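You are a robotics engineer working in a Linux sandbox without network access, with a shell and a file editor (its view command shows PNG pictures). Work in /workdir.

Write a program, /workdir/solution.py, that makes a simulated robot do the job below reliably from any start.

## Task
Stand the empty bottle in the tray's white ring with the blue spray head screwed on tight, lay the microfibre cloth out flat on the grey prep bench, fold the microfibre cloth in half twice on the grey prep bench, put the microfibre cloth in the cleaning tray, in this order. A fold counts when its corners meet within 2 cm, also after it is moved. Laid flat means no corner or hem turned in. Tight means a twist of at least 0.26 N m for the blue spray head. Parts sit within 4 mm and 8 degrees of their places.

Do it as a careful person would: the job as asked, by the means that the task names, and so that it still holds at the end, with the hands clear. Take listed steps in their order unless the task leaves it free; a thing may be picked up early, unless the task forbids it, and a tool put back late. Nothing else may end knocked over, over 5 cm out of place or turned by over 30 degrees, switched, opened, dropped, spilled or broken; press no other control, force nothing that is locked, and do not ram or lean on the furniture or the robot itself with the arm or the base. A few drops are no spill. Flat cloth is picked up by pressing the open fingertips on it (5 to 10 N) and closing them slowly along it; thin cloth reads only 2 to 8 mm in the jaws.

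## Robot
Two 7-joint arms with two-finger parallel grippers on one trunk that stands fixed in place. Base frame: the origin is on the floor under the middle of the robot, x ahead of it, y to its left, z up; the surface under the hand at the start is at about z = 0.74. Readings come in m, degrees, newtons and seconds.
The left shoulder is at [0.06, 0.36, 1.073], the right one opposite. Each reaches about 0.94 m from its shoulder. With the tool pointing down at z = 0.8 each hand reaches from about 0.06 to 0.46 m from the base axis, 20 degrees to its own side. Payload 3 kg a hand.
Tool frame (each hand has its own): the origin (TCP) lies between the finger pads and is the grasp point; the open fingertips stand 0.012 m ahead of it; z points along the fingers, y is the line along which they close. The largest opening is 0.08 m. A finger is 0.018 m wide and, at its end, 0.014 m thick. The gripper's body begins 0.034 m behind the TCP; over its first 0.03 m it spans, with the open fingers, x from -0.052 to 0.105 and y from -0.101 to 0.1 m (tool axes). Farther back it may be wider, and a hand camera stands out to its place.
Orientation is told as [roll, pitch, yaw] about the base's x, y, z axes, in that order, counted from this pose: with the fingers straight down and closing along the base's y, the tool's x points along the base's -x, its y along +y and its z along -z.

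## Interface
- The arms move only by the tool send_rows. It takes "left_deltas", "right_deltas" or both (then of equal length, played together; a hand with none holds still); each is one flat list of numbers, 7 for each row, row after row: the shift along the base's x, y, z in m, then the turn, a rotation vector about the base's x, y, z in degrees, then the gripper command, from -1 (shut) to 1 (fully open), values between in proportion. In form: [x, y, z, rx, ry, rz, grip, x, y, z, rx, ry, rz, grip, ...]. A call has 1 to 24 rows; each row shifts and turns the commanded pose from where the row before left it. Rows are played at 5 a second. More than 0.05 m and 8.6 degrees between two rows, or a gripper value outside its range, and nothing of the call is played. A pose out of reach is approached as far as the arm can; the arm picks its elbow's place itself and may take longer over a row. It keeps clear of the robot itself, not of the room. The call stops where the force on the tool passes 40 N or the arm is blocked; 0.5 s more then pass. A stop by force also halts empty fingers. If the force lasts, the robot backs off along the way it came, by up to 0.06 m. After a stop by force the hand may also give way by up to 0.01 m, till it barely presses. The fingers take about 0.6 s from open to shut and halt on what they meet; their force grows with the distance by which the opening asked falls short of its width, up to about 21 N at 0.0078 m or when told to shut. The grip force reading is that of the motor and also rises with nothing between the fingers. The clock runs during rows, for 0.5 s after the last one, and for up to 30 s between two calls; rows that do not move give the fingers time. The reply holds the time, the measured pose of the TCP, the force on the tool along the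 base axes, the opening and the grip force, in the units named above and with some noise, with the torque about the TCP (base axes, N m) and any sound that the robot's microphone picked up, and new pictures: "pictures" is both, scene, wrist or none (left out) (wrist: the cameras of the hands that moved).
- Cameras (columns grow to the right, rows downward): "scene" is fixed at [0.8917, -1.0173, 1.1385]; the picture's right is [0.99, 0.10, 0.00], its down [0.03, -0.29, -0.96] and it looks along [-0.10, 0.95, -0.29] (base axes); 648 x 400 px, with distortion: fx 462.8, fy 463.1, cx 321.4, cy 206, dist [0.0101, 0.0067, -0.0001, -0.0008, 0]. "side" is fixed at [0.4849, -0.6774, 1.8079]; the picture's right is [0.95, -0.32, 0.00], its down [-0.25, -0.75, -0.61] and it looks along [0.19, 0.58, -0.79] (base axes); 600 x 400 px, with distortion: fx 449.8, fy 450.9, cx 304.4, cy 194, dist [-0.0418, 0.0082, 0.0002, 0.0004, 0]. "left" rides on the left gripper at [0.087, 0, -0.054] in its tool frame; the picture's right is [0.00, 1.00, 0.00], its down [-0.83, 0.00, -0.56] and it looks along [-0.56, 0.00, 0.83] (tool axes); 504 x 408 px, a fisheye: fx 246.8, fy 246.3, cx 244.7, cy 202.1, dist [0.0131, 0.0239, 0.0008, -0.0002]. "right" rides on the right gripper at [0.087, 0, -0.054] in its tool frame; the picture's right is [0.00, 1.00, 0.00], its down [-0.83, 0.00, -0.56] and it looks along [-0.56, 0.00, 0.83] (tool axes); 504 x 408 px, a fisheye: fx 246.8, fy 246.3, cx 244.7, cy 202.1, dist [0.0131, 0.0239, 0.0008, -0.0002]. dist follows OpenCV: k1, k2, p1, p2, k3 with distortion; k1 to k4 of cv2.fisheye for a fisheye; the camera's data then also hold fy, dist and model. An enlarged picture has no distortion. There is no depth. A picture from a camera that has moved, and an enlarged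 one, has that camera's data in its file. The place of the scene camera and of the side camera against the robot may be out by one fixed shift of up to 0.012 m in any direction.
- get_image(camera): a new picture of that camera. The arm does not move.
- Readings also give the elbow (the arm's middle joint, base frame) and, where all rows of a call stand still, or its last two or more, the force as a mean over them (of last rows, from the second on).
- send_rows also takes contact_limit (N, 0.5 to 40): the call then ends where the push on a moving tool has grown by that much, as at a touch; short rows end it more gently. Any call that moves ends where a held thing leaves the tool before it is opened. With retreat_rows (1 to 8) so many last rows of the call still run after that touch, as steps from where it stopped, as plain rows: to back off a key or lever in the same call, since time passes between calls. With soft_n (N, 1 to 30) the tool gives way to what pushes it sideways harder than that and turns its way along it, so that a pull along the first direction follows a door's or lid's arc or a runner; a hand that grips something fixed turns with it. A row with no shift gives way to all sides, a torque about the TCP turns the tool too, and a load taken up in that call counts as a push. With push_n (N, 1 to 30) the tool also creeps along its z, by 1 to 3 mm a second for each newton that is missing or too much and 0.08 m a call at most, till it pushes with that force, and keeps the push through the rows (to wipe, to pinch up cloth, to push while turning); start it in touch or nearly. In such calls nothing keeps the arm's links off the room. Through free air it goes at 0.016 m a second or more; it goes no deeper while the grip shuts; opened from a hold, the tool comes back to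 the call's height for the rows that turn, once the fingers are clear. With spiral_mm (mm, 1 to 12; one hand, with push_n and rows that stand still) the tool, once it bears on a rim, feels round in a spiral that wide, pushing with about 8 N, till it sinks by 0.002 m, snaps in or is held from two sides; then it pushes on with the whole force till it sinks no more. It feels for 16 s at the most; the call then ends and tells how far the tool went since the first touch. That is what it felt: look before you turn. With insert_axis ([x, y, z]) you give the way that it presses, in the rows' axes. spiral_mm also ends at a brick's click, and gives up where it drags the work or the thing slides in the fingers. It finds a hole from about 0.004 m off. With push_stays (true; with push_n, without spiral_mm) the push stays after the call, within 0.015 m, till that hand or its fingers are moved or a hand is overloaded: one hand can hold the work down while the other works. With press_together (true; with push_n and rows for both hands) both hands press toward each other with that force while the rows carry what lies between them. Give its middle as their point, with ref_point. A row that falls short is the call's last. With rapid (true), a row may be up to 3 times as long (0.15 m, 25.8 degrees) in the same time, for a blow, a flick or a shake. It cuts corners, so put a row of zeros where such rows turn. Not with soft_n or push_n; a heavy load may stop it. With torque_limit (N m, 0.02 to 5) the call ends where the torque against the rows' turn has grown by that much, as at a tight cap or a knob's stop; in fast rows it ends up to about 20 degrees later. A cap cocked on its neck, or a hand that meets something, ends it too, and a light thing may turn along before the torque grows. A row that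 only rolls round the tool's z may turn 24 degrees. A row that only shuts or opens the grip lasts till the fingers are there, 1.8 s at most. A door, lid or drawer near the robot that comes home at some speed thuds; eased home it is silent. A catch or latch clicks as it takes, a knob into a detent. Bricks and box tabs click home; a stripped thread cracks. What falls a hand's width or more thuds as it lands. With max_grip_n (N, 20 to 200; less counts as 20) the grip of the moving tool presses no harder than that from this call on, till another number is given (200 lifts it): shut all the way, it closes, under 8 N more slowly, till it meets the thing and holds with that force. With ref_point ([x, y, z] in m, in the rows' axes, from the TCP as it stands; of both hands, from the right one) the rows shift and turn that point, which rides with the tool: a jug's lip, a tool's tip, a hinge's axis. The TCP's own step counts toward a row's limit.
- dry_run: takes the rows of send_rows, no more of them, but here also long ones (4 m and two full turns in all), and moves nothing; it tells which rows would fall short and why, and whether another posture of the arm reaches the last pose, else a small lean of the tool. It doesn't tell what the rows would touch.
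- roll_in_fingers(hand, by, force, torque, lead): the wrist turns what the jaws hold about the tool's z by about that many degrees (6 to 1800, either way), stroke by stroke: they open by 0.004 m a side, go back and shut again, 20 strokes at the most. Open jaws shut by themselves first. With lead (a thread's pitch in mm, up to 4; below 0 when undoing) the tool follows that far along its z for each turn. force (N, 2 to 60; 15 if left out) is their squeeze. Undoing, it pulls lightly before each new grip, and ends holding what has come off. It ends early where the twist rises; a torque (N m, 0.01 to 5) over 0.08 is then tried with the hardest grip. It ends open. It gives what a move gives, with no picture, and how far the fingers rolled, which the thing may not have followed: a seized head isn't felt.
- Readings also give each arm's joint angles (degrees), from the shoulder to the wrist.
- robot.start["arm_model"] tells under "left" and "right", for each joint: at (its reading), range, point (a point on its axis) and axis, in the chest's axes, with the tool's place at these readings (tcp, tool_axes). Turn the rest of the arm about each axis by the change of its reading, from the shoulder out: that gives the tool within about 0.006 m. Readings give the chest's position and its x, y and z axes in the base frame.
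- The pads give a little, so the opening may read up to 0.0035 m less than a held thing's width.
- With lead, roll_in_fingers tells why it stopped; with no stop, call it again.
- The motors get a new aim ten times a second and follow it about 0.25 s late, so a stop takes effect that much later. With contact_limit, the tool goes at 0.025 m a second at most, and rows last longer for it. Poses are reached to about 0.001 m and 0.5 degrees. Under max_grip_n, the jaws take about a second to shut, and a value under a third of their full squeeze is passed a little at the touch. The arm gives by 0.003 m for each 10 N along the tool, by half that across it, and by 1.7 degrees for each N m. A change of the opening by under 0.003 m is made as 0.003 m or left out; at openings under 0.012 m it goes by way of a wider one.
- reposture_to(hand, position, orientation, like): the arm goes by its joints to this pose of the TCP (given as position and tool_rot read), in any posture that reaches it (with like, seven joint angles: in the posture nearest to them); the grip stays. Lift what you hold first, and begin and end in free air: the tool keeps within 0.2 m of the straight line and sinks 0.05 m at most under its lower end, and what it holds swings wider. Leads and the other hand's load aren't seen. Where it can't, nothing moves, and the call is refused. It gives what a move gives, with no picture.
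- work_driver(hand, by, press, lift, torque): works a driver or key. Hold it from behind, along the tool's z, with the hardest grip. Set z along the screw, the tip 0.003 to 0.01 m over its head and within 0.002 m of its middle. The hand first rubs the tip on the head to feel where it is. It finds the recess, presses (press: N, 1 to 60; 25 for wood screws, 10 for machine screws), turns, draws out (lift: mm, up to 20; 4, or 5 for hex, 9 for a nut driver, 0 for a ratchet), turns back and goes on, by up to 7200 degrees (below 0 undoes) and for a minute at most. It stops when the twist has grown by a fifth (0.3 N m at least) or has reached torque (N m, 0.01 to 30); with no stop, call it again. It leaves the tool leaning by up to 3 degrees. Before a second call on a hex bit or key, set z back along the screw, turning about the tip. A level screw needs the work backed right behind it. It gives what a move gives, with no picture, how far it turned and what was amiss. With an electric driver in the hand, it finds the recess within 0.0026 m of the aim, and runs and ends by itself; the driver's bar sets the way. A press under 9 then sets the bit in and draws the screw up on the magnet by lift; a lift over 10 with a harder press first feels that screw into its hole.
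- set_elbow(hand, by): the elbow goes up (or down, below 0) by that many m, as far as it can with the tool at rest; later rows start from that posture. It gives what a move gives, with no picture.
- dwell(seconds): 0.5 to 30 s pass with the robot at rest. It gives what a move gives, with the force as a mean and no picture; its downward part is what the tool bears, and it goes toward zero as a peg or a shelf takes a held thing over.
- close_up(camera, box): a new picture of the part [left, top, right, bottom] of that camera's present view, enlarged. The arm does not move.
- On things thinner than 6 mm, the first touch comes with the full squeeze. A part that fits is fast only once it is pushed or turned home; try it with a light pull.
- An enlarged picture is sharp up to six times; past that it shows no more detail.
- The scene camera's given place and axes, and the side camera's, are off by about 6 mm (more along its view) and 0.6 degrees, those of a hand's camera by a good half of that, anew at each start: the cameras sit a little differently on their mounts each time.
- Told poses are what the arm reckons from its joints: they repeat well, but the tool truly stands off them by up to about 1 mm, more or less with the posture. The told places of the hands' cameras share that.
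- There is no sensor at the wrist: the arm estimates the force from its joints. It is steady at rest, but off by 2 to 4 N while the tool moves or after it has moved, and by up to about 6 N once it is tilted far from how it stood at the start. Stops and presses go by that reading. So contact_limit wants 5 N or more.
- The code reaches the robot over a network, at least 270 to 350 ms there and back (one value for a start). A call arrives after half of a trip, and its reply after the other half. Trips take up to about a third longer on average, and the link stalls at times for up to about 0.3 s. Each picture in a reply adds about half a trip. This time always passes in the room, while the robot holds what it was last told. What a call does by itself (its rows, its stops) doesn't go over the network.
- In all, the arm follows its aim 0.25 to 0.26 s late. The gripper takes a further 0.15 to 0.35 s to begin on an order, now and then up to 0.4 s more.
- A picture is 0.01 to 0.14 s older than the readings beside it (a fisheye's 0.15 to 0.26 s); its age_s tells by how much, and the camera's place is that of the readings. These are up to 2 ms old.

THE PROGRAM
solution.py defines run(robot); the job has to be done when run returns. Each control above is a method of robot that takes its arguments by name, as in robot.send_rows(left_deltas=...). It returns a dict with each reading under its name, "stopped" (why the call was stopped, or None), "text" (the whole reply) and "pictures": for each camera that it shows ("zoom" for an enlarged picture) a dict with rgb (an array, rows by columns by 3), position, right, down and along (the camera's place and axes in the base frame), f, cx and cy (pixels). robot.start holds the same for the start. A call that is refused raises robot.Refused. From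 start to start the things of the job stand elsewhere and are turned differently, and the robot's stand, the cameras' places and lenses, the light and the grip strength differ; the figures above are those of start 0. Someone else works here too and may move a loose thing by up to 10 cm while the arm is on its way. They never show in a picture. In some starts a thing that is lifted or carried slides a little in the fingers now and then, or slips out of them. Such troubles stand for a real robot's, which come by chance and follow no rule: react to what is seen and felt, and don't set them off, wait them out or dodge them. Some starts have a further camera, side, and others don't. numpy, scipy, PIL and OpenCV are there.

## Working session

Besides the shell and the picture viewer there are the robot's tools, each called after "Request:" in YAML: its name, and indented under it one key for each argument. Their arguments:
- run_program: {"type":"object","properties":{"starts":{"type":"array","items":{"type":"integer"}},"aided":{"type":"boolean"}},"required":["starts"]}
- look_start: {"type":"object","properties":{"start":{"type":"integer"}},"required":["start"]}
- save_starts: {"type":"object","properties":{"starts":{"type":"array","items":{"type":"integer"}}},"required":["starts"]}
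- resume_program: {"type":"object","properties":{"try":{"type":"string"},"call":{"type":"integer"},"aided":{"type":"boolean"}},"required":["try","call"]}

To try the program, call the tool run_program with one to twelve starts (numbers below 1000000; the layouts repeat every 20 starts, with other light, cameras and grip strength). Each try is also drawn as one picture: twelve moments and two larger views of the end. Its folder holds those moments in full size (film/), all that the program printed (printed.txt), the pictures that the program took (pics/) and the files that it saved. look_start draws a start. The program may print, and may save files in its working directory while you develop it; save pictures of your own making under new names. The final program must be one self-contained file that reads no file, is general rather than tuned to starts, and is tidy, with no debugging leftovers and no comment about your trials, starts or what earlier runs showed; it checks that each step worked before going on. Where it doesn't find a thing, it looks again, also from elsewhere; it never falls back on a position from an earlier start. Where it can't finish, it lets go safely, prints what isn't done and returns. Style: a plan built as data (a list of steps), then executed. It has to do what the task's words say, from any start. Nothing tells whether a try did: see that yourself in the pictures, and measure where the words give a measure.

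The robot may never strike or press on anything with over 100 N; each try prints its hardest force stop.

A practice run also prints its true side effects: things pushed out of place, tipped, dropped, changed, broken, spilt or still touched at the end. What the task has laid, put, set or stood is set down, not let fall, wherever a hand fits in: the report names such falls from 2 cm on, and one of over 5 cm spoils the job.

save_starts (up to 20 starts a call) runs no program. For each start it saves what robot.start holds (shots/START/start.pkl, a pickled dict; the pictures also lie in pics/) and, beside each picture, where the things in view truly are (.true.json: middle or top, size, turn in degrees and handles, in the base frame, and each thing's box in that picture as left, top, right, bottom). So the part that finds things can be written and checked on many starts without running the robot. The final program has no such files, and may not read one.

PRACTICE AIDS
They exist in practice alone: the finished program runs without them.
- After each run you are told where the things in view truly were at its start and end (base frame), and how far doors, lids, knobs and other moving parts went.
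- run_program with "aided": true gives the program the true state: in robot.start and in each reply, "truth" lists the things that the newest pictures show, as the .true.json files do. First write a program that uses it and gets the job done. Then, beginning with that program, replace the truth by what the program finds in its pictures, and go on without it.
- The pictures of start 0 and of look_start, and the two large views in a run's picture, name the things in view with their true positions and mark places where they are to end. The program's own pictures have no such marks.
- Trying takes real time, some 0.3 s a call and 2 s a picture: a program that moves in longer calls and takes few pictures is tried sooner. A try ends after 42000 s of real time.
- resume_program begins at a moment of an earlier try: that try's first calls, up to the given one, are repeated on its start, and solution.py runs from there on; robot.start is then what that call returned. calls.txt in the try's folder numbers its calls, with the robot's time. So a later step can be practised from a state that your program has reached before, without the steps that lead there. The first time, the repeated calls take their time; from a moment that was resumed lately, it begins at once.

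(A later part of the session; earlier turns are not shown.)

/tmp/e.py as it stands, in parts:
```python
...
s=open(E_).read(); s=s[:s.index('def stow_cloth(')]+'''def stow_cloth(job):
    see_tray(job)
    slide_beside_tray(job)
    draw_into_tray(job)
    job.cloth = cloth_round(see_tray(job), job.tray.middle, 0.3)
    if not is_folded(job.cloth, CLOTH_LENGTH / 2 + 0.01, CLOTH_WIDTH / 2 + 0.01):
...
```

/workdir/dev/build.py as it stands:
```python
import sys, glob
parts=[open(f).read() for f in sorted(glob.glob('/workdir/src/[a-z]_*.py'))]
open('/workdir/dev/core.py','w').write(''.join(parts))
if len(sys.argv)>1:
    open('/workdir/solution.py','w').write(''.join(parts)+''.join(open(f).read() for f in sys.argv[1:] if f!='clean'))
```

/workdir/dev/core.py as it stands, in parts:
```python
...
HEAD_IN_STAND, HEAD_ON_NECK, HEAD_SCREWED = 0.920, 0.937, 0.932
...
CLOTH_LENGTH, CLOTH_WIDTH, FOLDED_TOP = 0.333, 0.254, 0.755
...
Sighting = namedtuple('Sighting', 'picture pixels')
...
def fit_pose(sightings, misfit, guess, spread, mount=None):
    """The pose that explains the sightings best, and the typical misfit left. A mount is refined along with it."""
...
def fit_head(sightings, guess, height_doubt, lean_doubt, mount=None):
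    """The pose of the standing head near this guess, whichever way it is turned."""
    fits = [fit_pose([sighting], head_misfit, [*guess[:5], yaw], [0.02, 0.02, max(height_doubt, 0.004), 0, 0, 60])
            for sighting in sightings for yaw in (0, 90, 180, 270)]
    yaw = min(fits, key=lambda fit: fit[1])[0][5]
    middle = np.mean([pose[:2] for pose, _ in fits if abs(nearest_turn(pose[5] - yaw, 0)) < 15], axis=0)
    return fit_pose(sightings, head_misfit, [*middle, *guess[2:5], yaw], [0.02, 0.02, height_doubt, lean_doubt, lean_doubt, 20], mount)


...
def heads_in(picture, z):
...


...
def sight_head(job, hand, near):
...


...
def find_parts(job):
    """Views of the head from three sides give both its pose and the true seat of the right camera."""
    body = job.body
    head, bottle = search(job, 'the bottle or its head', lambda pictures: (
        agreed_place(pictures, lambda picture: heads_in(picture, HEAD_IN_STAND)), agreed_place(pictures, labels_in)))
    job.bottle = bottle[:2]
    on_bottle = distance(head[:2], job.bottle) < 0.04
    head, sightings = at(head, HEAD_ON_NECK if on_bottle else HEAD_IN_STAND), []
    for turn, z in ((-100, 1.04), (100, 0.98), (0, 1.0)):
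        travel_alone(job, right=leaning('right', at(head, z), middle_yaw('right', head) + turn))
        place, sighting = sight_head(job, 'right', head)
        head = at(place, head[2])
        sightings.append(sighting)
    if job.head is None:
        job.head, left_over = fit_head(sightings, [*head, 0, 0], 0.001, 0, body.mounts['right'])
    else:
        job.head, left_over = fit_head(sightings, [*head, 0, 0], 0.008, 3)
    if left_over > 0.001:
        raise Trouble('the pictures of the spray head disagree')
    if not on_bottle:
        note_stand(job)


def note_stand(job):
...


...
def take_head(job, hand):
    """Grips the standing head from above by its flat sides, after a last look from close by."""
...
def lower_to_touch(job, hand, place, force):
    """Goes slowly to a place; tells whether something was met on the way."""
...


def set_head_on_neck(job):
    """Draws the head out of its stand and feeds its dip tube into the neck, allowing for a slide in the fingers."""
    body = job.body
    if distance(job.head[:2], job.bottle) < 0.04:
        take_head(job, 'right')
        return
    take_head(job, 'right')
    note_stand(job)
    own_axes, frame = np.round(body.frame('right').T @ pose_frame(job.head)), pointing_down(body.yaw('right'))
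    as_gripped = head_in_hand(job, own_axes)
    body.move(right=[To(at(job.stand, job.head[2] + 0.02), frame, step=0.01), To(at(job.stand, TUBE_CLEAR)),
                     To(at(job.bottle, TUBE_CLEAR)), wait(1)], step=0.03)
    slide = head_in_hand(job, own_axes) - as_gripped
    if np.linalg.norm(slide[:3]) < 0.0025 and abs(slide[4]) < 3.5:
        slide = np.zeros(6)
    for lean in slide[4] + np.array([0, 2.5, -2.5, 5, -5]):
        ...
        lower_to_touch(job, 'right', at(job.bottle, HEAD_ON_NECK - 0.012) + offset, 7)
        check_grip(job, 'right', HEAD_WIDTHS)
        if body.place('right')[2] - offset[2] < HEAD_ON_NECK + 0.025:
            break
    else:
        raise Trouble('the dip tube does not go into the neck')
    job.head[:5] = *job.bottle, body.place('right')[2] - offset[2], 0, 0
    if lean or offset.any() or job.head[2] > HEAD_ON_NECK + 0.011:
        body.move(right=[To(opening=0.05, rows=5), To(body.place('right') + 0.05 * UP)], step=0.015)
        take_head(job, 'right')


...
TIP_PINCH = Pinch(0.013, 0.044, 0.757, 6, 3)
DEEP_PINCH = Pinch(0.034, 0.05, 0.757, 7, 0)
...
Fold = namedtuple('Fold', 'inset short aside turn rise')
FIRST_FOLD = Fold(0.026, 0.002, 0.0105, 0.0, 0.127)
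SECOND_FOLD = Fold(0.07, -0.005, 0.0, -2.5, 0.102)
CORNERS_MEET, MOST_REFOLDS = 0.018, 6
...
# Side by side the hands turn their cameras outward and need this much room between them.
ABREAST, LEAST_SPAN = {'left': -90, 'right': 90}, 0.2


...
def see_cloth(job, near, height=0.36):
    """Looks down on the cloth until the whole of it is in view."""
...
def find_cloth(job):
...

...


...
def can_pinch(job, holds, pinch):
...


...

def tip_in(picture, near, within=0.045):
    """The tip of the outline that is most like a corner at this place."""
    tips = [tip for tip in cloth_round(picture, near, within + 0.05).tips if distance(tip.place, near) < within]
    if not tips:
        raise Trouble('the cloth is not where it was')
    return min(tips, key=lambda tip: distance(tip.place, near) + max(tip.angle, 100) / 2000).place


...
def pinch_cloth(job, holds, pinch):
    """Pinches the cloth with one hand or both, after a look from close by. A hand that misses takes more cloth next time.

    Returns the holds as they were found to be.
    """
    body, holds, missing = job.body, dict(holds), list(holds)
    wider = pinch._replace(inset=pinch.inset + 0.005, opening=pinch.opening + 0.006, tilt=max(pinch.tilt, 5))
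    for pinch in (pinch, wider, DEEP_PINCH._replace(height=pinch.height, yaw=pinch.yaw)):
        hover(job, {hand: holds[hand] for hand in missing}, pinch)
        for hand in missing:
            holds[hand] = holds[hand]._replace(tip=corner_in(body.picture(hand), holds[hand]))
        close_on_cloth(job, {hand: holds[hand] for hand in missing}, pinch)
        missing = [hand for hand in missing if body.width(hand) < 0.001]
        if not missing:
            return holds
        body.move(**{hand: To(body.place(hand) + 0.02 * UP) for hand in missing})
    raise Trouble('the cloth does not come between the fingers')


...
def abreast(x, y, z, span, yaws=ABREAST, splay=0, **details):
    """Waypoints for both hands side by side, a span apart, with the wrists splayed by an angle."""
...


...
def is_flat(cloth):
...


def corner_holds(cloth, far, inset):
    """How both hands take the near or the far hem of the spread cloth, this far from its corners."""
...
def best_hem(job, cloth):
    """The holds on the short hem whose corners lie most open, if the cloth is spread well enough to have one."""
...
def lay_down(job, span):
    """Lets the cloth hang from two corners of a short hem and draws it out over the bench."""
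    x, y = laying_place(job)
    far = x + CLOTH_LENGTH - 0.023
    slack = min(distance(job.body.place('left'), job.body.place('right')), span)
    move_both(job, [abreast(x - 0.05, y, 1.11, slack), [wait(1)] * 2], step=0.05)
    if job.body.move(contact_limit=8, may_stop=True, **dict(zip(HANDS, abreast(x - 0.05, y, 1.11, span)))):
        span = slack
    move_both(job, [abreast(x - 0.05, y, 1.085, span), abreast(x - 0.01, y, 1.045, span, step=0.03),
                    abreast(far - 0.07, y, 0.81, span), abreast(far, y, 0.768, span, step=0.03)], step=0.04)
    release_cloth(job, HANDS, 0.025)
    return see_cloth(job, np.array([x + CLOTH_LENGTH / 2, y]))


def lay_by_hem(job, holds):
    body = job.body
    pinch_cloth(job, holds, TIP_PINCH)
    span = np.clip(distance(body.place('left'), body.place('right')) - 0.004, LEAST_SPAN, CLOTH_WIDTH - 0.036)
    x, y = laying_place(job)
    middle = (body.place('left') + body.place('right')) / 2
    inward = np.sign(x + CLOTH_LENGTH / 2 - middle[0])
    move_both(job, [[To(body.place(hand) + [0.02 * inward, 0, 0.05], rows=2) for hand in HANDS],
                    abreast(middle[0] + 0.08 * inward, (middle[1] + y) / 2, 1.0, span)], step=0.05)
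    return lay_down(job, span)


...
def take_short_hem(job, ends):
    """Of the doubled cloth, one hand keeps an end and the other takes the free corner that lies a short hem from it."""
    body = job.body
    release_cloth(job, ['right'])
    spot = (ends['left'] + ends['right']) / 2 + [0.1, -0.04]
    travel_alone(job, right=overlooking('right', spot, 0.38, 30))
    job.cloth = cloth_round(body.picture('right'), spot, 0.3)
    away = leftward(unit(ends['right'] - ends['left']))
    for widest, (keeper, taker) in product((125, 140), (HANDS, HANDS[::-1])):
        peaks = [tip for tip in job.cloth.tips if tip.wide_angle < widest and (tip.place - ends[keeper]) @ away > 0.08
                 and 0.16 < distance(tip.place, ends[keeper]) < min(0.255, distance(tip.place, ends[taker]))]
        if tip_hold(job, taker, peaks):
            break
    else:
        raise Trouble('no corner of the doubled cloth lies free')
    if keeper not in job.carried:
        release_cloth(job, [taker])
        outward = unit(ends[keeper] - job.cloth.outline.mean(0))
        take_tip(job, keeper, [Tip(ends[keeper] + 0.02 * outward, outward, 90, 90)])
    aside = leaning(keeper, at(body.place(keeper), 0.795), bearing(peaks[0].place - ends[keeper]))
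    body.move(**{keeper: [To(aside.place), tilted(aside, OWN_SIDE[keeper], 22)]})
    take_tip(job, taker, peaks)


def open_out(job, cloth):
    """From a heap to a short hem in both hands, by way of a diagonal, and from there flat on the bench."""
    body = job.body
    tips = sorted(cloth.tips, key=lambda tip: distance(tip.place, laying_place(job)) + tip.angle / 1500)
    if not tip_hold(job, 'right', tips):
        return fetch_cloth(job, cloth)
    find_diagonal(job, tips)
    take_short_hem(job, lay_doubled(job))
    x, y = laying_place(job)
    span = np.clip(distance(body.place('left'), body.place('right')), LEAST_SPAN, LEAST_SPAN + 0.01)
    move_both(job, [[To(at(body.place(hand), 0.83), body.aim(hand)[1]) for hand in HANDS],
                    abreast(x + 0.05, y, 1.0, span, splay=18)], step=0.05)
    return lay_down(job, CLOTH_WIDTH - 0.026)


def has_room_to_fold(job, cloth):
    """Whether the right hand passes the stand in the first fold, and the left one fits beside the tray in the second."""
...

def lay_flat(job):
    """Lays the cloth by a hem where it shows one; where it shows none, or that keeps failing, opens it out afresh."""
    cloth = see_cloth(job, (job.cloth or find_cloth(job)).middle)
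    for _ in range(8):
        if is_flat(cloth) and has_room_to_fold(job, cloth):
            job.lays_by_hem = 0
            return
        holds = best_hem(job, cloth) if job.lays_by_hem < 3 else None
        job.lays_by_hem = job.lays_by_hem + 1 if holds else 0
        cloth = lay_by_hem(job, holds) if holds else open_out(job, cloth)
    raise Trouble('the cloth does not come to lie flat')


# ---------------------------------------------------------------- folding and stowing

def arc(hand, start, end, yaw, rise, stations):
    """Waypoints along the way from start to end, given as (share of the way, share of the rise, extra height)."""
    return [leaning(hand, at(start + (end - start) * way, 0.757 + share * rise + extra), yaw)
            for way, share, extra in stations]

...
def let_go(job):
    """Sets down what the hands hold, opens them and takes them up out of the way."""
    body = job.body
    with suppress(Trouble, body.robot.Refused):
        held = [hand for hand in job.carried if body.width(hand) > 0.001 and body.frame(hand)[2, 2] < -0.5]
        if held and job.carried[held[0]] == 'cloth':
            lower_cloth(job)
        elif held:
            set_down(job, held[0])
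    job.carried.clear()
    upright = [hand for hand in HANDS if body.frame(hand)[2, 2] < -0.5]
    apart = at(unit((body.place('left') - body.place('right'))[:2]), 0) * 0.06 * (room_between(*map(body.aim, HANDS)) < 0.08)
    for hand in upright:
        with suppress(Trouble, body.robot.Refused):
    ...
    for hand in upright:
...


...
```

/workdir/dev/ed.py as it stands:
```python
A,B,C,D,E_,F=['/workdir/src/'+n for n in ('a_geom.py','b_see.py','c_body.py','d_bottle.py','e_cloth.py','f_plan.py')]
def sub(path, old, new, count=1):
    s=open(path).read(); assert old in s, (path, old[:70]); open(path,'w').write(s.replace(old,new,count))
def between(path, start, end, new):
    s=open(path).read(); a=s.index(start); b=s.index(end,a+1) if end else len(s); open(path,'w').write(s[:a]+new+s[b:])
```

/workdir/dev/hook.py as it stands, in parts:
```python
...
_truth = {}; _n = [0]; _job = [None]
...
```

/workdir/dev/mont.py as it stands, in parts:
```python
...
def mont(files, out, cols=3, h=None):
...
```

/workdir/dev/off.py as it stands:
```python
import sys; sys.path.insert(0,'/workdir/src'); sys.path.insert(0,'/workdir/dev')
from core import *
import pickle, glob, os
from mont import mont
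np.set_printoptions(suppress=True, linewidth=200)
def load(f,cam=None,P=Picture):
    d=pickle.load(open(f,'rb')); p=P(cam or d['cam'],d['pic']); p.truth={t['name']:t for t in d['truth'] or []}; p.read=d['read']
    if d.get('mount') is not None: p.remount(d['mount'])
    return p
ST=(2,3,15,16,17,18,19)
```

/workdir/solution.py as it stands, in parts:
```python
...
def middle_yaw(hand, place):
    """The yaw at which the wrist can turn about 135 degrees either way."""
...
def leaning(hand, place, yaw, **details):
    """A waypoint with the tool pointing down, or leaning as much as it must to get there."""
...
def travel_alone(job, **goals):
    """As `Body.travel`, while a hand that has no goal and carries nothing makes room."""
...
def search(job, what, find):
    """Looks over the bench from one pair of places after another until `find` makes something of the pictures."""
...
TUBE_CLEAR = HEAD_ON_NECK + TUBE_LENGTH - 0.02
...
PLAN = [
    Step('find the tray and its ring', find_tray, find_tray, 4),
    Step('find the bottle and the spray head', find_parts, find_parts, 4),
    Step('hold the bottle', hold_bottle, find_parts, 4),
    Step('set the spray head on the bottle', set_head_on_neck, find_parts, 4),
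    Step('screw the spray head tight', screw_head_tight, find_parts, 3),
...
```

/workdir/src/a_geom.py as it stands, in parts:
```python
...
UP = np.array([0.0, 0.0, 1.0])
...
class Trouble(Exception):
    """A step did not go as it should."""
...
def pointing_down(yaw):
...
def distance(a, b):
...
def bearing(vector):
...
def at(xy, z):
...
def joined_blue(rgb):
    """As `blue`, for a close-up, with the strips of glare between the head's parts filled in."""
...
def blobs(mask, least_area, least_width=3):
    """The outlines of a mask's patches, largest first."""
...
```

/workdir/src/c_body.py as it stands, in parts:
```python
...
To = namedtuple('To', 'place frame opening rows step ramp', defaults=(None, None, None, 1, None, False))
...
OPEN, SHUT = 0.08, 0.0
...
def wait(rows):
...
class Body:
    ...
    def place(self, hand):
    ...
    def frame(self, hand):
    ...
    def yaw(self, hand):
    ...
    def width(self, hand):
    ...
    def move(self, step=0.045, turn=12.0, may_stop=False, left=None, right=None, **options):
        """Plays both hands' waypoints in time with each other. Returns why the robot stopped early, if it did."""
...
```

View /workdir/view/m.png

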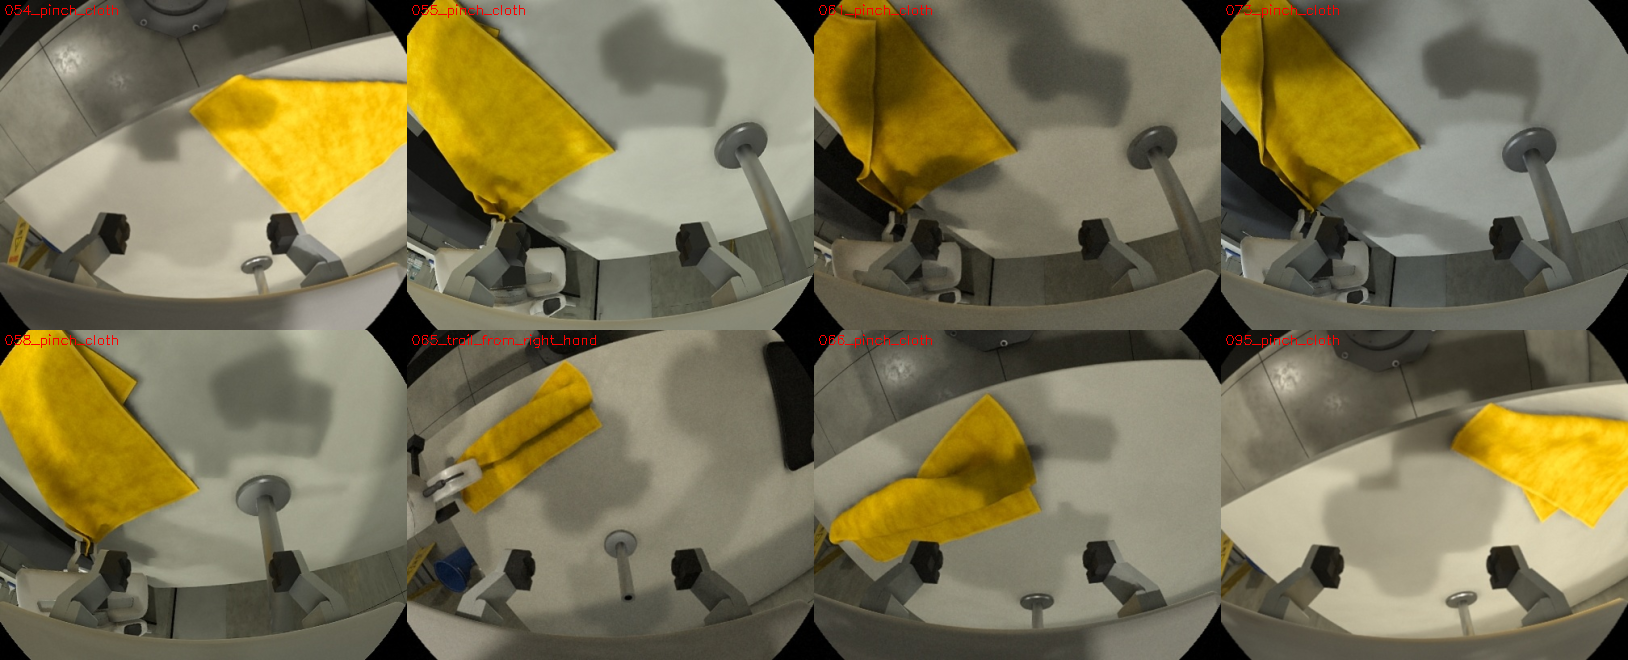

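```bash
cd /workdir; cat > /tmp/e2.py <<'E'
import sys; sys.path.insert(0,'/workdir/dev')
from ed import *
sub(E_,"FIRST_FOLD = Fold(0.026, 0.002, 0.0105, 0.0, 0.127)","FIRST_FOLD = Fold(0.026, 0.002, 0.0085, -2.7, 0.127)")
sub(E_,"SECOND_FOLD = Fold(0.07, -0.005, 0.0, -2.5, 0.102)","SECOND_FOLD = Fold(0.07, -0.005, 0.002, -2.5, 0.102)")
sub(E_,"def tip_in(picture, near, within=0.045):","def tip_in(picture, near, within=0.075):")
sub(E_,"spot = (ends['left'] + ends['right']) / 2 + [0.1, -0.04]","spot = ends['left'] + [0.055, -0.23]")
sub(E_,"{'left': -90, 'right': 90}, 0.2\n","{'left': -90, 'right': 90}, 0.21\n")
sub(E_,"slack = min(distance(job.body.place('left'), job.body.place('right')), span)","slack = np.clip(distance(job.body.place('left'), job.body.place('right')), LEAST_SPAN, span)")
sub(E_,"""    span = np.clip(distance(body.place('left'), body.place('right')), LEAST_SPAN, LEAST_SPAN + 0.01)
""","")
sub(E_,"abreast(x + 0.05, y, 1.0, span, splay=18)]","abreast(x + 0.05, y, 1.0, LEAST_SPAN, splay=18)]")
sub(E_,"body.move(**{hand: To(body.place(hand) + 0.02 * UP) for hand in missing})","body.move(may_stop=True, **{hand: To(body.place(hand) + 0.02 * UP) for hand in missing})")
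sub(E_,"""def lay_by_hem(job, holds):
    body = job.body
    pinch_cloth(job, holds, TIP_PINCH)
""",'''def upper_hem(job, cloth):
    """The holds on the hem that lies on top, if the cloth is folded once."""
    holds = corner_holds(cloth, True, FIRST_FOLD.inset)
    folded = (abs(cloth.depth - CLOTH_LENGTH / 2) < 0.025 and abs(cloth.breadth - CLOTH_WIDTH - 0.015) < 0.025
              and cloth.spread > 0.47 and abs(bearing(cloth.away)) < 20)
    return holds if folded and can_pinch(job, holds, DEEP_PINCH) else None


def lay_by_hem(job, holds, pinch):
    body = job.body
    pinch_cloth(job, holds, pinch)
''')
between(E_,"def lay_flat(job):","# ---------------------------------------------------------------- folding",'''def lay_flat(job):
    """Lays the cloth by a hem where it shows one; where it shows none, or that keeps failing, opens it out afresh."""
    cloth = see_cloth(job, (job.cloth or find_cloth(job)).middle)
    for _ in range(8):
        if is_flat(cloth) and has_room_to_fold(job, cloth):
            job.lays_by_hem = 0
            return
        job.lays_by_hem += 1
        if job.lays_by_hem <= 2 and (holds := upper_hem(job, cloth)):
            cloth = lay_by_hem(job, holds, DEEP_PINCH)
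        elif job.lays_by_hem <= 4 and (holds := best_hem(job, cloth)):
            cloth = lay_by_hem(job, holds, TIP_PINCH)
        else:
            job.lays_by_hem = 0
            cloth = open_out(job, cloth)
    raise Trouble('the cloth does not come to lie flat')


''')
sub(F,"held = [hand for hand in job.carried if body.width(hand) > 0.001 and body.frame(hand)[2, 2] < -0.5]",
 "held = [hand for hand in job.carried\n                if body.openings[hand] == SHUT and body.width(hand) > 0.001 and body.frame(hand)[2, 2] < -0.5]")
sub(D,"fit_head(sightings, [*head, 0, 0], 0.008, 3)","fit_head(sightings, [*head, 0, 0], 0.008, 10)")
sub(D,"""        take_head(job, 'right')
        return
    take_head(job, 'right')
    note_stand(job)""","""        return right_head(job)
    take_head(job, 'right')
    note_stand(job)""")
sub(D,"def set_head_on_neck(job):",'''def right_head(job):
    """Takes the head where it sits on the neck, and sets it straight if it leans."""
    body = job.body
    take_head(job, 'right')
    if np.linalg.norm(job.head[3:5]) > 3:
        body.move(right=[To(at(job.bottle, HEAD_ON_NECK + 0.014), pointing_down(body.yaw('right')), rows=6), wait(1)])
        lower_to_touch(job, 'right', at(job.bottle, HEAD_ON_NECK - 0.012), 7)
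        job.head[:5] = *body.place('right'), 0, 0


def set_head_on_neck(job):''')
sub(D,"""        body.move(right=[To(opening=0.05, rows=5), To(body.place('right') + 0.05 * UP)], step=0.015)
        take_head(job, 'right')""","""        body.move(right=[To(opening=0.05, rows=5), To(body.place('right') + 0.05 * UP)], step=0.015)
        take_head(job, 'right')""")
E
python /tmp/e2.py; python dev/build.py; cat > /tmp/t184.py <<'E'
import sys; sys.path.insert(0,'/workdir/dev')
from off import *
fs=sorted(glob.glob('/workdir/runs/046_start184/*sight_head.pkl'))
print([f.split('/')[-1][:3] for f in fs])
for k in (-6,-12):
    grp=fs[k:k+6 or None]; S=[]
    for f in grp[1::2]:
        p=load(f); S.append(Sighting(p,blobs(joined_blue(p.rgb),2000,11)[0]))
    t=p.truth['blue spray head']; print(t['centre'],t['yaw'],t['tilt'])
    w=load(grp[-2]); pl=heads_in(w,HEAD_ON_NECK)[0][0]
    for ld in (3,10,20):
        pose,lo=fit_head(S,[*pl[:2],HEAD_ON_NECK,0,0],0.008,ld); print(ld,np.round(pose[:3]*1000,1),np.round(pose[3:],1),round(lo*1000,2))
mont([f[:-3]+'jpg' for f in fs[-6:]],'/workdir/view/m.png',6,260)
E
python /tmp/t184.py
```

```text
['016', '017', '018', '019', '020', '021', '028', '029', '036', '037', '038', '039', '040', '041', '048', '049', '058', '059', '060', '061', '062', '063', '068', '069', '070', '071', '072', '073', '078', '079', '080', '081', '082', '083', '088', '089', '090', '091', '092', '093']
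[0.64, 0.016, 0.868] 171.0 12
3 [636.5   3.  937. ] [  7.9  -0.2 177.5] 6.56
10 [636.   -0.  943.4] [ 14.2   2.9 181.6] 6.51
20 [637.1   0.7 943.5] [ 13.1   4.7 182.7] 6.18
[0.64, 0.016, 0.868] 171.0 12
3 [636.9   3.3 937. ] [  8.    0.3 177.6] 6.72
10 [635.7  -0.3 943.2] [ 15.1   2.2 174.6] 6.46
20 [635.8  -0.3 943.2] [ 15.1   2.3 174.6] 6.47
```

View /workdir/view/m.png

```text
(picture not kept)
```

```bash
cd /workdir; cat > /tmp/e3.py <<'E'
import sys; sys.path.insert(0,'/workdir/dev')
from ed import *
sub(B,"""    return fit_pose(sightings, head_misfit, [*middle, *guess[2:5], yaw], [0.02, 0.02, height_doubt, lean_doubt, lean_doubt, 20], mount)
""","""    doubts = [0.02, 0.02, height_doubt, lean_doubt, lean_doubt, 20]
    return min((fit_pose(sightings, head_misfit, [*middle, *guess[2:5], yaw + turn], doubts, mount)
                for turn in ((0, 90, 180, 270) if lean_doubt else (0,))), key=lambda fit: fit[1])
""")
E
python /tmp/e3.py; python dev/build.py; time python /tmp/t184.py | tail -8
```

```text
[0.64, 0.016, 0.868] 171.0 12
3 [634.5   1.5 943.7] [ 11.6   0.2 351.1] 0.26
10 [634.5   1.5 943.7] [ 11.7   0.3 351.2] 0.26
20 [634.5   1.5 943.7] [ 11.7   0.3 351.2] 0.26
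[0.64, 0.016, 0.868] 171.0 12
3 [634.8   1.8 943.6] [ 11.6   0.6 351.3] 0.4
10 [634.8   1.7 943.6] [ 11.7   0.7 351.3] 0.4
20 [634.8   1.7 943.6] [ 11.7   0.7 351.3] 0.4
real	0m5.900s
user	0m5.903s
sys	0m0.095s
```

```bash
cd /workdir; cat > dev/drop.py <<'E'

# ================= forced drop (development only)
_set0 = set_head_on_neck; _dropped = [False]
def _drop(job):
    if _dropped[0]: return _set0(job)
    _dropped[0] = True; body = job.body
    take_head(job, 'right'); note_stand(job); frame = pointing_down(body.yaw('right'))
    f = [0.0, 0.15, 0.3, 0.5, 0.7, 0.85][_S % 6]
    mid = job.stand + f * (job.bottle - job.stand)
    body.move(right=[To(at(job.stand, job.head[2] + 0.02), frame, step=0.01), To(at(job.stand, TUBE_CLEAR)), To(at(mid, TUBE_CLEAR))] +
              [To(at(job.bottle, TUBE_CLEAR), opening=0.03, step=0.03 if f < 0.2 else 0.012), wait(4)], step=0.03, may_stop=True)
    raise Trouble('dropped on purpose')
PLAN[3] = PLAN[3]._replace(do=_drop)
E
cat > dev/drop_end.py <<'E'
_find0 = PLAN[1].do
class _End(BaseException): pass
def _find(job):
    if not _dropped[0]: return _find0(job)
    body = job.body
    with suppress(Trouble): search(job, 'x', lambda pictures: [1])
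    t = _truth['blue spray head']; g = _truth['new spray trigger']['centre']
    print('head', t['centre'], t['yaw'], t['tilt'], 'trigger', g, 'stand', job.stand.round(3), 'bottle', _truth['empty spray bottle']['centre'])
    if t['centre'][2] < 0.83 and t['centre'][2] > 0.7:
        head = at(g, 0.755)
        for turn, z in ((-100, 1.0), (100, 0.96), (0, 0.98)):
            with suppress(Trouble):
                travel_alone(job, right=leaning('right', at(head, z), middle_yaw('right', head) + turn)); sight_head(job, 'right', head)
    raise _End
PLAN[:] = [s._replace(do=_find if s.do is _find0 else s.do, again_from=_find if s.again_from is _find0 else s.again_from) for s in PLAN]
_run1 = run
def run(robot):
    try: _run1(robot)
    except _End: pass
E
python dev/build.py dev/hook.py dev/drop.py dev/drop_end.py; python -m py_compile solution.py && echo ok
```

```text
ok
```

Request:
run_program:
  starts: [192,193,194,195,196,197,198,199,200]
  aided: true

```text
start 192: the program ran to its end; ended at 100 s after 63 calls; force stops 0; side effects: none; picture: runs/047_start192/film.png
truly, at the start (base frame, m): empty spray bottle middle [0.569, 0.06, 0.822], turned -91.0 degrees; blue spray head middle [0.586, -0.066, 0.844], turned -111.0 degrees; microfibre cloth middle [0.379, -0.143, 0.761], its own corners [[0.336, -0.037, 0.747], [0.357, -0.18, 0.742], [0.337, -0.129, 0.804], [0.458, -0.043, 0.742]], 30% lying open; grey prep bench top [0.615, 0.2, 0.74], turned -90.0 degrees; kit tray top [0.393, 0.51, 0.744], turned -90.0 degrees; new spray trigger middle [0.593, -0.049, 0.902], turned to -0.0 degrees (shut 0.0, open 22.0); steel stand middle [0.584, -0.072, 0.816], turned -111.0 degrees
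truly, at the end (base frame, m): empty spray bottle middle [0.568, 0.062, 0.822], turned -90.0 degrees; blue spray head middle [0.885, 0.152, 0.761], turned 117.0 degrees; microfibre cloth middle [0.379, -0.143, 0.761], its own corners [[0.336, -0.037, 0.747], [0.357, -0.18, 0.742], [0.337, -0.129, 0.804], [0.458, -0.043, 0.742]], 30% lying open; grey prep bench top [0.615, 0.2, 0.74], turned -90.0 degrees; kit tray top [0.393, 0.51, 0.744], turned -90.0 degrees; steel stand middle [0.584, -0.072, 0.816], turned -111.0 degrees; cleaning tray middle [0.425, 0.51, 0.753], turned -90.0 degrees; new spray trigger middle [0.842, 0.109, 0.753], turned to -0.0 degrees (shut 0.0, open 22.0)
truly, parts that move: new spray trigger turns from 0 (shut) to 22 (open) degrees: -0 at the start, -0 to -0 on the way, -0 at the end
Could not set the spray head on the bottle: dropped on purpose
head [0.885, 0.152, 0.761] 117.0 97 trigger [0.842, 0.109, 0.753] stand [ 0.583 -0.071] bottle [0.568, 0.062, 0.822]

start 193: the program ran to its end; ended at 109 s after 69 calls; force stops 0; side effects: none; picture: runs/047_start193/film.png
truly, at the start (base frame, m): empty spray bottle middle [0.588, -0.02, 0.822], turned -98.0 degrees; blue spray head middle [0.588, -0.13, 0.844], turned -63.0 degrees; microfibre cloth middle [0.429, -0.243, 0.761], its own corners [[0.386, -0.137, 0.747], [0.407, -0.28, 0.742], [0.387, -0.229, 0.804], [0.508, -0.143, 0.742]], 30% lying open; grey prep bench top [0.665, 0.1, 0.74], turned -90.0 degrees; kit tray top [0.443, 0.41, 0.744], turned -90.0 degrees; new spray trigger middle [0.579, -0.113, 0.902], turned to -0.0 degrees (shut 0.0, open 22.0); steel stand middle [0.591, -0.136, 0.816], turned -63.0 degrees; cleaning tray middle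 [0.475, 0.41, 0.753], turned -90.0 degrees
truly, at the end (base frame, m): empty spray bottle middle [0.589, -0.02, 0.822], turned -98.0 degrees; blue spray head middle [0.428, 0.113, 0.761], turned 161.0 degrees; microfibre cloth middle [0.429, -0.243, 0.761], its own corners [[0.386, -0.137, 0.747], [0.407, -0.28, 0.742], [0.387, -0.229, 0.804], [0.508, -0.143, 0.742]], 30% lying open; grey prep bench top [0.665, 0.1, 0.74], turned -90.0 degrees; kit tray top [0.443, 0.41, 0.744], turned -90.0 degrees; new spray trigger middle [0.428, 0.052, 0.753], turned to -0.0 degrees (shut 0.0, open 22.0); steel stand middle [0.591, -0.136, 0.816], turned -63.0 degrees; cleaning tray middle [0.475, 0.41, 0.753], turned -90.0 degrees
truly, parts that move: new spray trigger turns from 0 (shut) to 22 (open) degrees: -0 at the start, -0 to -0 on the way, -0 at the end
Could not set the spray head on the bottle: dropped on purpose
head [0.428, 0.113, 0.761] 161.0 97 trigger [0.428, 0.052, 0.753] stand [ 0.591 -0.136] bottle [0.589, -0.02, 0.822]

start 194: the program ran to its end; ended at 104 s after 69 calls; force stops 0; side effects: none; picture: runs/047_start194/film.png
truly, at the start (base frame, m): empty spray bottle middle [0.549, 0.023, 0.822], turned -85.0 degrees; blue spray head middle [0.577, -0.067, 0.844], turned -94.0 degrees; microfibre cloth middle [0.379, -0.193, 0.761], its own corners [[0.336, -0.087, 0.747], [0.357, -0.23, 0.742], [0.337, -0.179, 0.804], [0.458, -0.093, 0.742]], 30% lying open; grey prep bench top [0.615, 0.15, 0.74], turned -90.0 degrees; kit tray top [0.393, 0.46, 0.744], turned -90.0 degrees; new spray trigger middle [0.578, -0.048, 0.902], turned to -0.0 degrees (shut 0.0, open 22.0); steel stand middle [0.577, -0.073, 0.816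], turned -94.0 degrees
truly, at the end (base frame, m): empty spray bottle middle [0.551, 0.023, 0.822], turned -87.0 degrees; blue spray head middle [0.482, -0.046, 0.761], turned -95.0 degrees; microfibre cloth middle [0.379, -0.193, 0.761], its own corners [[0.336, -0.087, 0.747], [0.357, -0.23, 0.742], [0.337, -0.179, 0.804], [0.457, -0.094, 0.743]], 30% lying open; grey prep bench top [0.615, 0.15, 0.74], turned -90.0 degrees; kit tray top [0.393, 0.46, 0.744], turned -90.0 degrees; new spray trigger middle [0.427, -0.022, 0.753], turned to -0.0 degrees (shut 0.0, open 22.0); steel stand middle [0.577, -0.073, 0.816], turned -94.0 degrees; cleaning tray middle [0.425, 0.46, 0.753], turned -90.0 degrees
truly, parts that move: new spray trigger turns from 0 (shut) to 22 (open) degrees: -0 at the start, -0 to -0 on the way, -0 at the end
Could not set the spray head on the bottle: dropped on purpose
head [0.482, -0.046, 0.761] -95.0 97 trigger [0.427, -0.022, 0.753] stand [ 0.577 -0.072] bottle [0.551, 0.023, 0.822]

start 195: the program ran to its end; ended at 105 s after 70 calls; force stops 0; side effects: none; picture: runs/047_start195/film.png
truly, at the start (base frame, m): empty spray bottle middle [0.637, -0.012, 0.822], turned -104.0 degrees; blue spray head middle [0.589, -0.13, 0.844], turned -95.0 degrees; microfibre cloth middle [0.429, -0.243, 0.761], its own corners [[0.386, -0.137, 0.747], [0.407, -0.28, 0.742], [0.387, -0.229, 0.804], [0.508, -0.143, 0.742]], 30% lying open; grey prep bench top [0.665, 0.1, 0.74], turned -90.0 degrees; kit tray top [0.443, 0.41, 0.744], turned -90.0 degrees; new spray trigger middle [0.591, -0.111, 0.902], turned to -0.0 degrees (shut 0.0, open 22.0); steel stand middle [0.589, -0.136, 0.816], turned -95.0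 degrees
truly, at the end (base frame, m): empty spray bottle middle [0.636, -0.012, 0.822], turned -104.0 degrees; blue spray head middle [0.495, -0.102, 0.759], turned 105.0 degrees; microfibre cloth middle [0.429, -0.243, 0.761], its own corners [[0.386, -0.137, 0.747], [0.407, -0.28, 0.742], [0.387, -0.229, 0.804], [0.508, -0.143, 0.742]], 30% lying open; grey prep bench top [0.665, 0.1, 0.74], turned -90.0 degrees; kit tray top [0.443, 0.41, 0.744], turned -90.0 degrees; steel stand middle [0.589, -0.136, 0.816], turned -95.0 degrees; new spray trigger middle [0.555, -0.106, 0.756], turned to -0.0 degrees (shut 0.0, open 22.0); cleaning tray middle [0.475, 0.41, 0.753], turned -90.0 degrees
truly, parts that move: new spray trigger turns from 0 (shut) to 22 (open) degrees: -0 at the start, -0 to -0 on the way, -0 at the end
Could not set the spray head on the bottle: dropped on purpose
head [0.495, -0.102, 0.759] 105.0 95 trigger [0.555, -0.106, 0.756] stand [ 0.588 -0.136] bottle [0.636, -0.012, 0.822]

start 196: the program ran to its end; ended at 109 s after 71 calls; force stops 0; side effects: none; picture: runs/047_start196/film.png
truly, at the start (base frame, m): empty spray bottle middle [0.569, 0.05, 0.822], turned -80.0 degrees; blue spray head middle [0.574, -0.065, 0.844], turned -71.0 degrees; microfibre cloth middle [0.379, -0.143, 0.761], its own corners [[0.336, -0.037, 0.747], [0.357, -0.18, 0.742], [0.337, -0.129, 0.804], [0.458, -0.043, 0.742]], 30% lying open; grey prep bench top [0.615, 0.2, 0.74], turned -90.0 degrees; kit tray top [0.393, 0.51, 0.744], turned -90.0 degrees; new spray trigger middle [0.568, -0.047, 0.902], turned to -0.0 degrees (shut 0.0, open 22.0); steel stand middle [0.576, -0.07, 0.816], turned -71.0 degrees
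truly, at the end (base frame, m): empty spray bottle middle [0.571, 0.05, 0.822], turned -80.0 degrees; blue spray head middle [0.631, -0.033, 0.761], turned -135.0 degrees; microfibre cloth middle [0.379, -0.143, 0.761], its own corners [[0.336, -0.037, 0.747], [0.357, -0.18, 0.742], [0.337, -0.129, 0.804], [0.458, -0.043, 0.742]], 30% lying open; grey prep bench top [0.615, 0.2, 0.74], turned -90.0 degrees; kit tray top [0.393, 0.51, 0.744], turned -90.0 degrees; steel stand middle [0.576, -0.07, 0.816], turned -71.0 degrees; new spray trigger middle [0.685, -0.06, 0.753], turned to -0.0 degrees (shut 0.0, open 22.0); cleaning tray middle [0.425, 0.51, 0.753], turned -90.0 degrees
truly, parts that move: new spray trigger turns from 0 (shut) to 22 (open) degrees: -0 at the start, -0 to -0 on the way, -0 at the end
Could not set the spray head on the bottle: dropped on purpose
head [0.631, -0.033, 0.761] -135.0 97 trigger [0.685, -0.06, 0.753] stand [ 0.576 -0.07 ] bottle [0.571, 0.05, 0.822]

start 197: the program ran to its end; ended at 125 s after 73 calls; force stops 0; side effects: none; picture: runs/047_start197/film.png
truly, at the start (base frame, m): empty spray bottle middle [0.569, -0.005, 0.822], turned -88.0 degrees; blue spray head middle [0.542, -0.154, 0.844], turned -108.0 degrees; microfibre cloth middle [0.379, -0.243, 0.761], its own corners [[0.336, -0.137, 0.747], [0.357, -0.28, 0.742], [0.337, -0.229, 0.804], [0.458, -0.143, 0.742]], 30% lying open; grey prep bench top [0.615, 0.1, 0.74], turned -90.0 degrees; kit tray top [0.393, 0.41, 0.744], turned -90.0 degrees; new spray trigger middle [0.548, -0.136, 0.902], turned to -0.0 degrees (shut 0.0, open 22.0); steel stand middle [0.54, -0.16, 0.816], turned -108.0 degrees
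truly, at the end (base frame, m): empty spray bottle middle [0.569, -0.005, 0.822], turned -88.0 degrees; blue spray head middle [0.851, 0.336, 0.761], turned 68.0 degrees; microfibre cloth middle [0.379, -0.243, 0.761], its own corners [[0.336, -0.137, 0.747], [0.357, -0.28, 0.742], [0.337, -0.229, 0.804], [0.458, -0.143, 0.742]], 30% lying open; grey prep bench top [0.615, 0.1, 0.74], turned -90.0 degrees; kit tray top [0.393, 0.41, 0.744], turned -90.0 degrees; new spray trigger middle [0.79, 0.339, 0.753], turned to -0.0 degrees (shut 0.0, open 22.0); cleaning tray middle [0.425, 0.41, 0.753], turned -90.0 degrees
truly, parts that move: new spray trigger turns from 0 (shut) to 22 (open) degrees: -0 at the start, -0 to -0 on the way, -0 at the end
Could not set the spray head on the bottle: dropped on purpose
head [0.851, 0.336, 0.761] 68.0 97 trigger [0.79, 0.339, 0.753] stand [ 0.539 -0.16 ] bottle [0.569, -0.005, 0.822]

start 198: the program ran to its end; ended at 111 s after 70 calls; force stops 0; side effects: none; picture: runs/047_start198/film.png
truly, at the start (base frame, m): empty spray bottle middle [0.56, 0.034, 0.822], turned -100.0 degrees; blue spray head middle [0.544, -0.109, 0.844], turned -83.0 degrees; microfibre cloth middle [0.379, -0.193, 0.761], its own corners [[0.336, -0.087, 0.747], [0.357, -0.23, 0.742], [0.337, -0.179, 0.804], [0.458, -0.093, 0.742]], 30% lying open; grey prep bench top [0.615, 0.15, 0.74], turned -90.0 degrees; kit tray top [0.393, 0.46, 0.744], turned -90.0 degrees; new spray trigger middle [0.542, -0.09, 0.902], turned to -0.0 degrees (shut 0.0, open 22.0); steel stand middle [0.545, -0.115, 0.816], turned -83.0 degrees; cleaning tray middle [0.425, 0.46, 0.753], turned -90.0 degrees
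truly, at the end (base frame, m): empty spray bottle middle [0.56, 0.033, 0.822], turned -98.0 degrees; blue spray head middle [0.618, -0.03, 0.761], turned -83.0 degrees; microfibre cloth middle [0.379, -0.193, 0.761], its own corners [[0.336, -0.087, 0.747], [0.357, -0.23, 0.742], [0.337, -0.179, 0.804], [0.458, -0.093, 0.742]], 30% lying open; grey prep bench top [0.615, 0.15, 0.74], turned -90.0 degrees; kit tray top [0.393, 0.46, 0.744], turned -90.0 degrees; new spray trigger middle [0.673, -0.004, 0.753], turned to -0.0 degrees (shut 0.0, open 22.0); steel stand middle [0.545, -0.115, 0.816], turned -83.0 degrees; cleaning tray middle [0.425, 0.46, 0.753], turned -90.0 degrees
truly, parts that move: new spray trigger turns from 0 (shut) to 22 (open) degrees: -0 at the start, -0 to -0 on the way, -0 at the end
Could not set the spray head on the bottle: dropped on purpose
head [0.618, -0.03, 0.761] -83.0 97 trigger [0.673, -0.004, 0.753] stand [ 0.545 -0.115] bottle [0.56, 0.033, 0.822]

start 199: the program ran to its end; ended at 105 s after 70 calls; force stops 0; side effects: none; picture: runs/047_start199/film.png
truly, at the start (base frame, m): empty spray bottle middle [0.592, 0.143, 0.822], turned -110.0 degrees; blue spray head middle [0.574, 0.029, 0.844], turned -121.0 degrees; microfibre cloth middle [0.429, -0.093, 0.761], its own corners [[0.386, 0.013, 0.747], [0.407, -0.13, 0.742], [0.387, -0.079, 0.804], [0.508, 0.007, 0.742]], 30% lying open; grey prep bench top [0.665, 0.25, 0.74], turned -90.0 degrees; kit tray top [0.443, 0.56, 0.744], turned -90.0 degrees; new spray trigger middle [0.584, 0.045, 0.902], turned to -0.0 degrees (shut 0.0, open 22.0); steel stand middle [0.571, 0.024, 0.816], turned -121.0 degrees
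truly, at the end (base frame, m): empty spray bottle middle [0.594, 0.143, 0.822], turned -110.0 degrees; blue spray head middle [0.674, 0.018, 0.761], turned -71.0 degrees; microfibre cloth middle [0.429, -0.093, 0.761], its own corners [[0.386, 0.013, 0.747], [0.407, -0.13, 0.742], [0.387, -0.079, 0.804], [0.508, 0.007, 0.742]], 30% lying open; grey prep bench top [0.665, 0.25, 0.74], turned -90.0 degrees; kit tray top [0.443, 0.56, 0.744], turned -90.0 degrees; new spray trigger middle [0.722, 0.055, 0.753], turned to -0.0 degrees (shut 0.0, open 22.0); steel stand middle [0.571, 0.024, 0.816], turned -121.0 degrees; cleaning tray middle [0.475, 0.56, 0.753], turned -90.0 degrees
truly, parts that move: new spray trigger turns from 0 (shut) to 22 (open) degrees: -0 at the start, -0 to -0 on the way, -0 at the end
Could not set the spray head on the bottle: dropped on purpose
head [0.674, 0.018, 0.761] -71.0 97 trigger [0.722, 0.055, 0.753] stand [0.571 0.024] bottle [0.594, 0.143, 0.822]

start 200: the program ran to its end; ended at 115 s after 71 calls; force stops 0; side effects: none; picture: runs/047_start200/film.png
truly, at the start (base frame, m): empty spray bottle middle [0.653, -0.015, 0.822], turned -89.0 degrees; blue spray head middle [0.617, -0.112, 0.844], turned -78.0 degrees; microfibre cloth middle [0.479, -0.193, 0.761], its own corners [[0.436, -0.087, 0.747], [0.457, -0.23, 0.742], [0.437, -0.179, 0.804], [0.558, -0.093, 0.742]], 30% lying open; grey prep bench top [0.715, 0.15, 0.74], turned -90.0 degrees; kit tray top [0.493, 0.46, 0.744], turned -90.0 degrees; new spray trigger middle [0.613, -0.093, 0.902], turned to -0.0 degrees (shut 0.0, open 22.0); cleaning tray middle [0.525, 0.46, 0.753], turned -90.0 degrees; steel stand middle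 [0.618, -0.118, 0.816], turned -78.0 degrees
truly, at the end (base frame, m): empty spray bottle middle [0.652, -0.015, 0.822], turned -90.0 degrees; blue spray head middle [0.421, 0.051, 0.761], turned 169.0 degrees; microfibre cloth middle [0.479, -0.193, 0.761], its own corners [[0.436, -0.087, 0.747], [0.457, -0.23, 0.742], [0.437, -0.179, 0.804], [0.558, -0.093, 0.742]], 30% lying open; grey prep bench top [0.715, 0.15, 0.74], turned -90.0 degrees; kit tray top [0.493, 0.46, 0.744], turned -90.0 degrees; new spray trigger middle [0.451, 0.104, 0.753], turned to -0.0 degrees (shut 0.0, open 22.0); steel stand middle [0.618, -0.118, 0.816], turned -78.0 degrees; cleaning tray middle [0.525, 0.46, 0.753], turned -90.0 degrees
truly, parts that move: new spray trigger turns from 0 (shut) to 22 (open) degrees: -0 at the start, -0 to -0 on the way, -0 at the end
Could not set the spray head on the bottle: dropped on purpose
head [0.421, 0.051, 0.761] 169.0 97 trigger [0.451, 0.104, 0.753] stand [ 0.618 -0.117] bottle [0.652, -0.015, 0.822]
```

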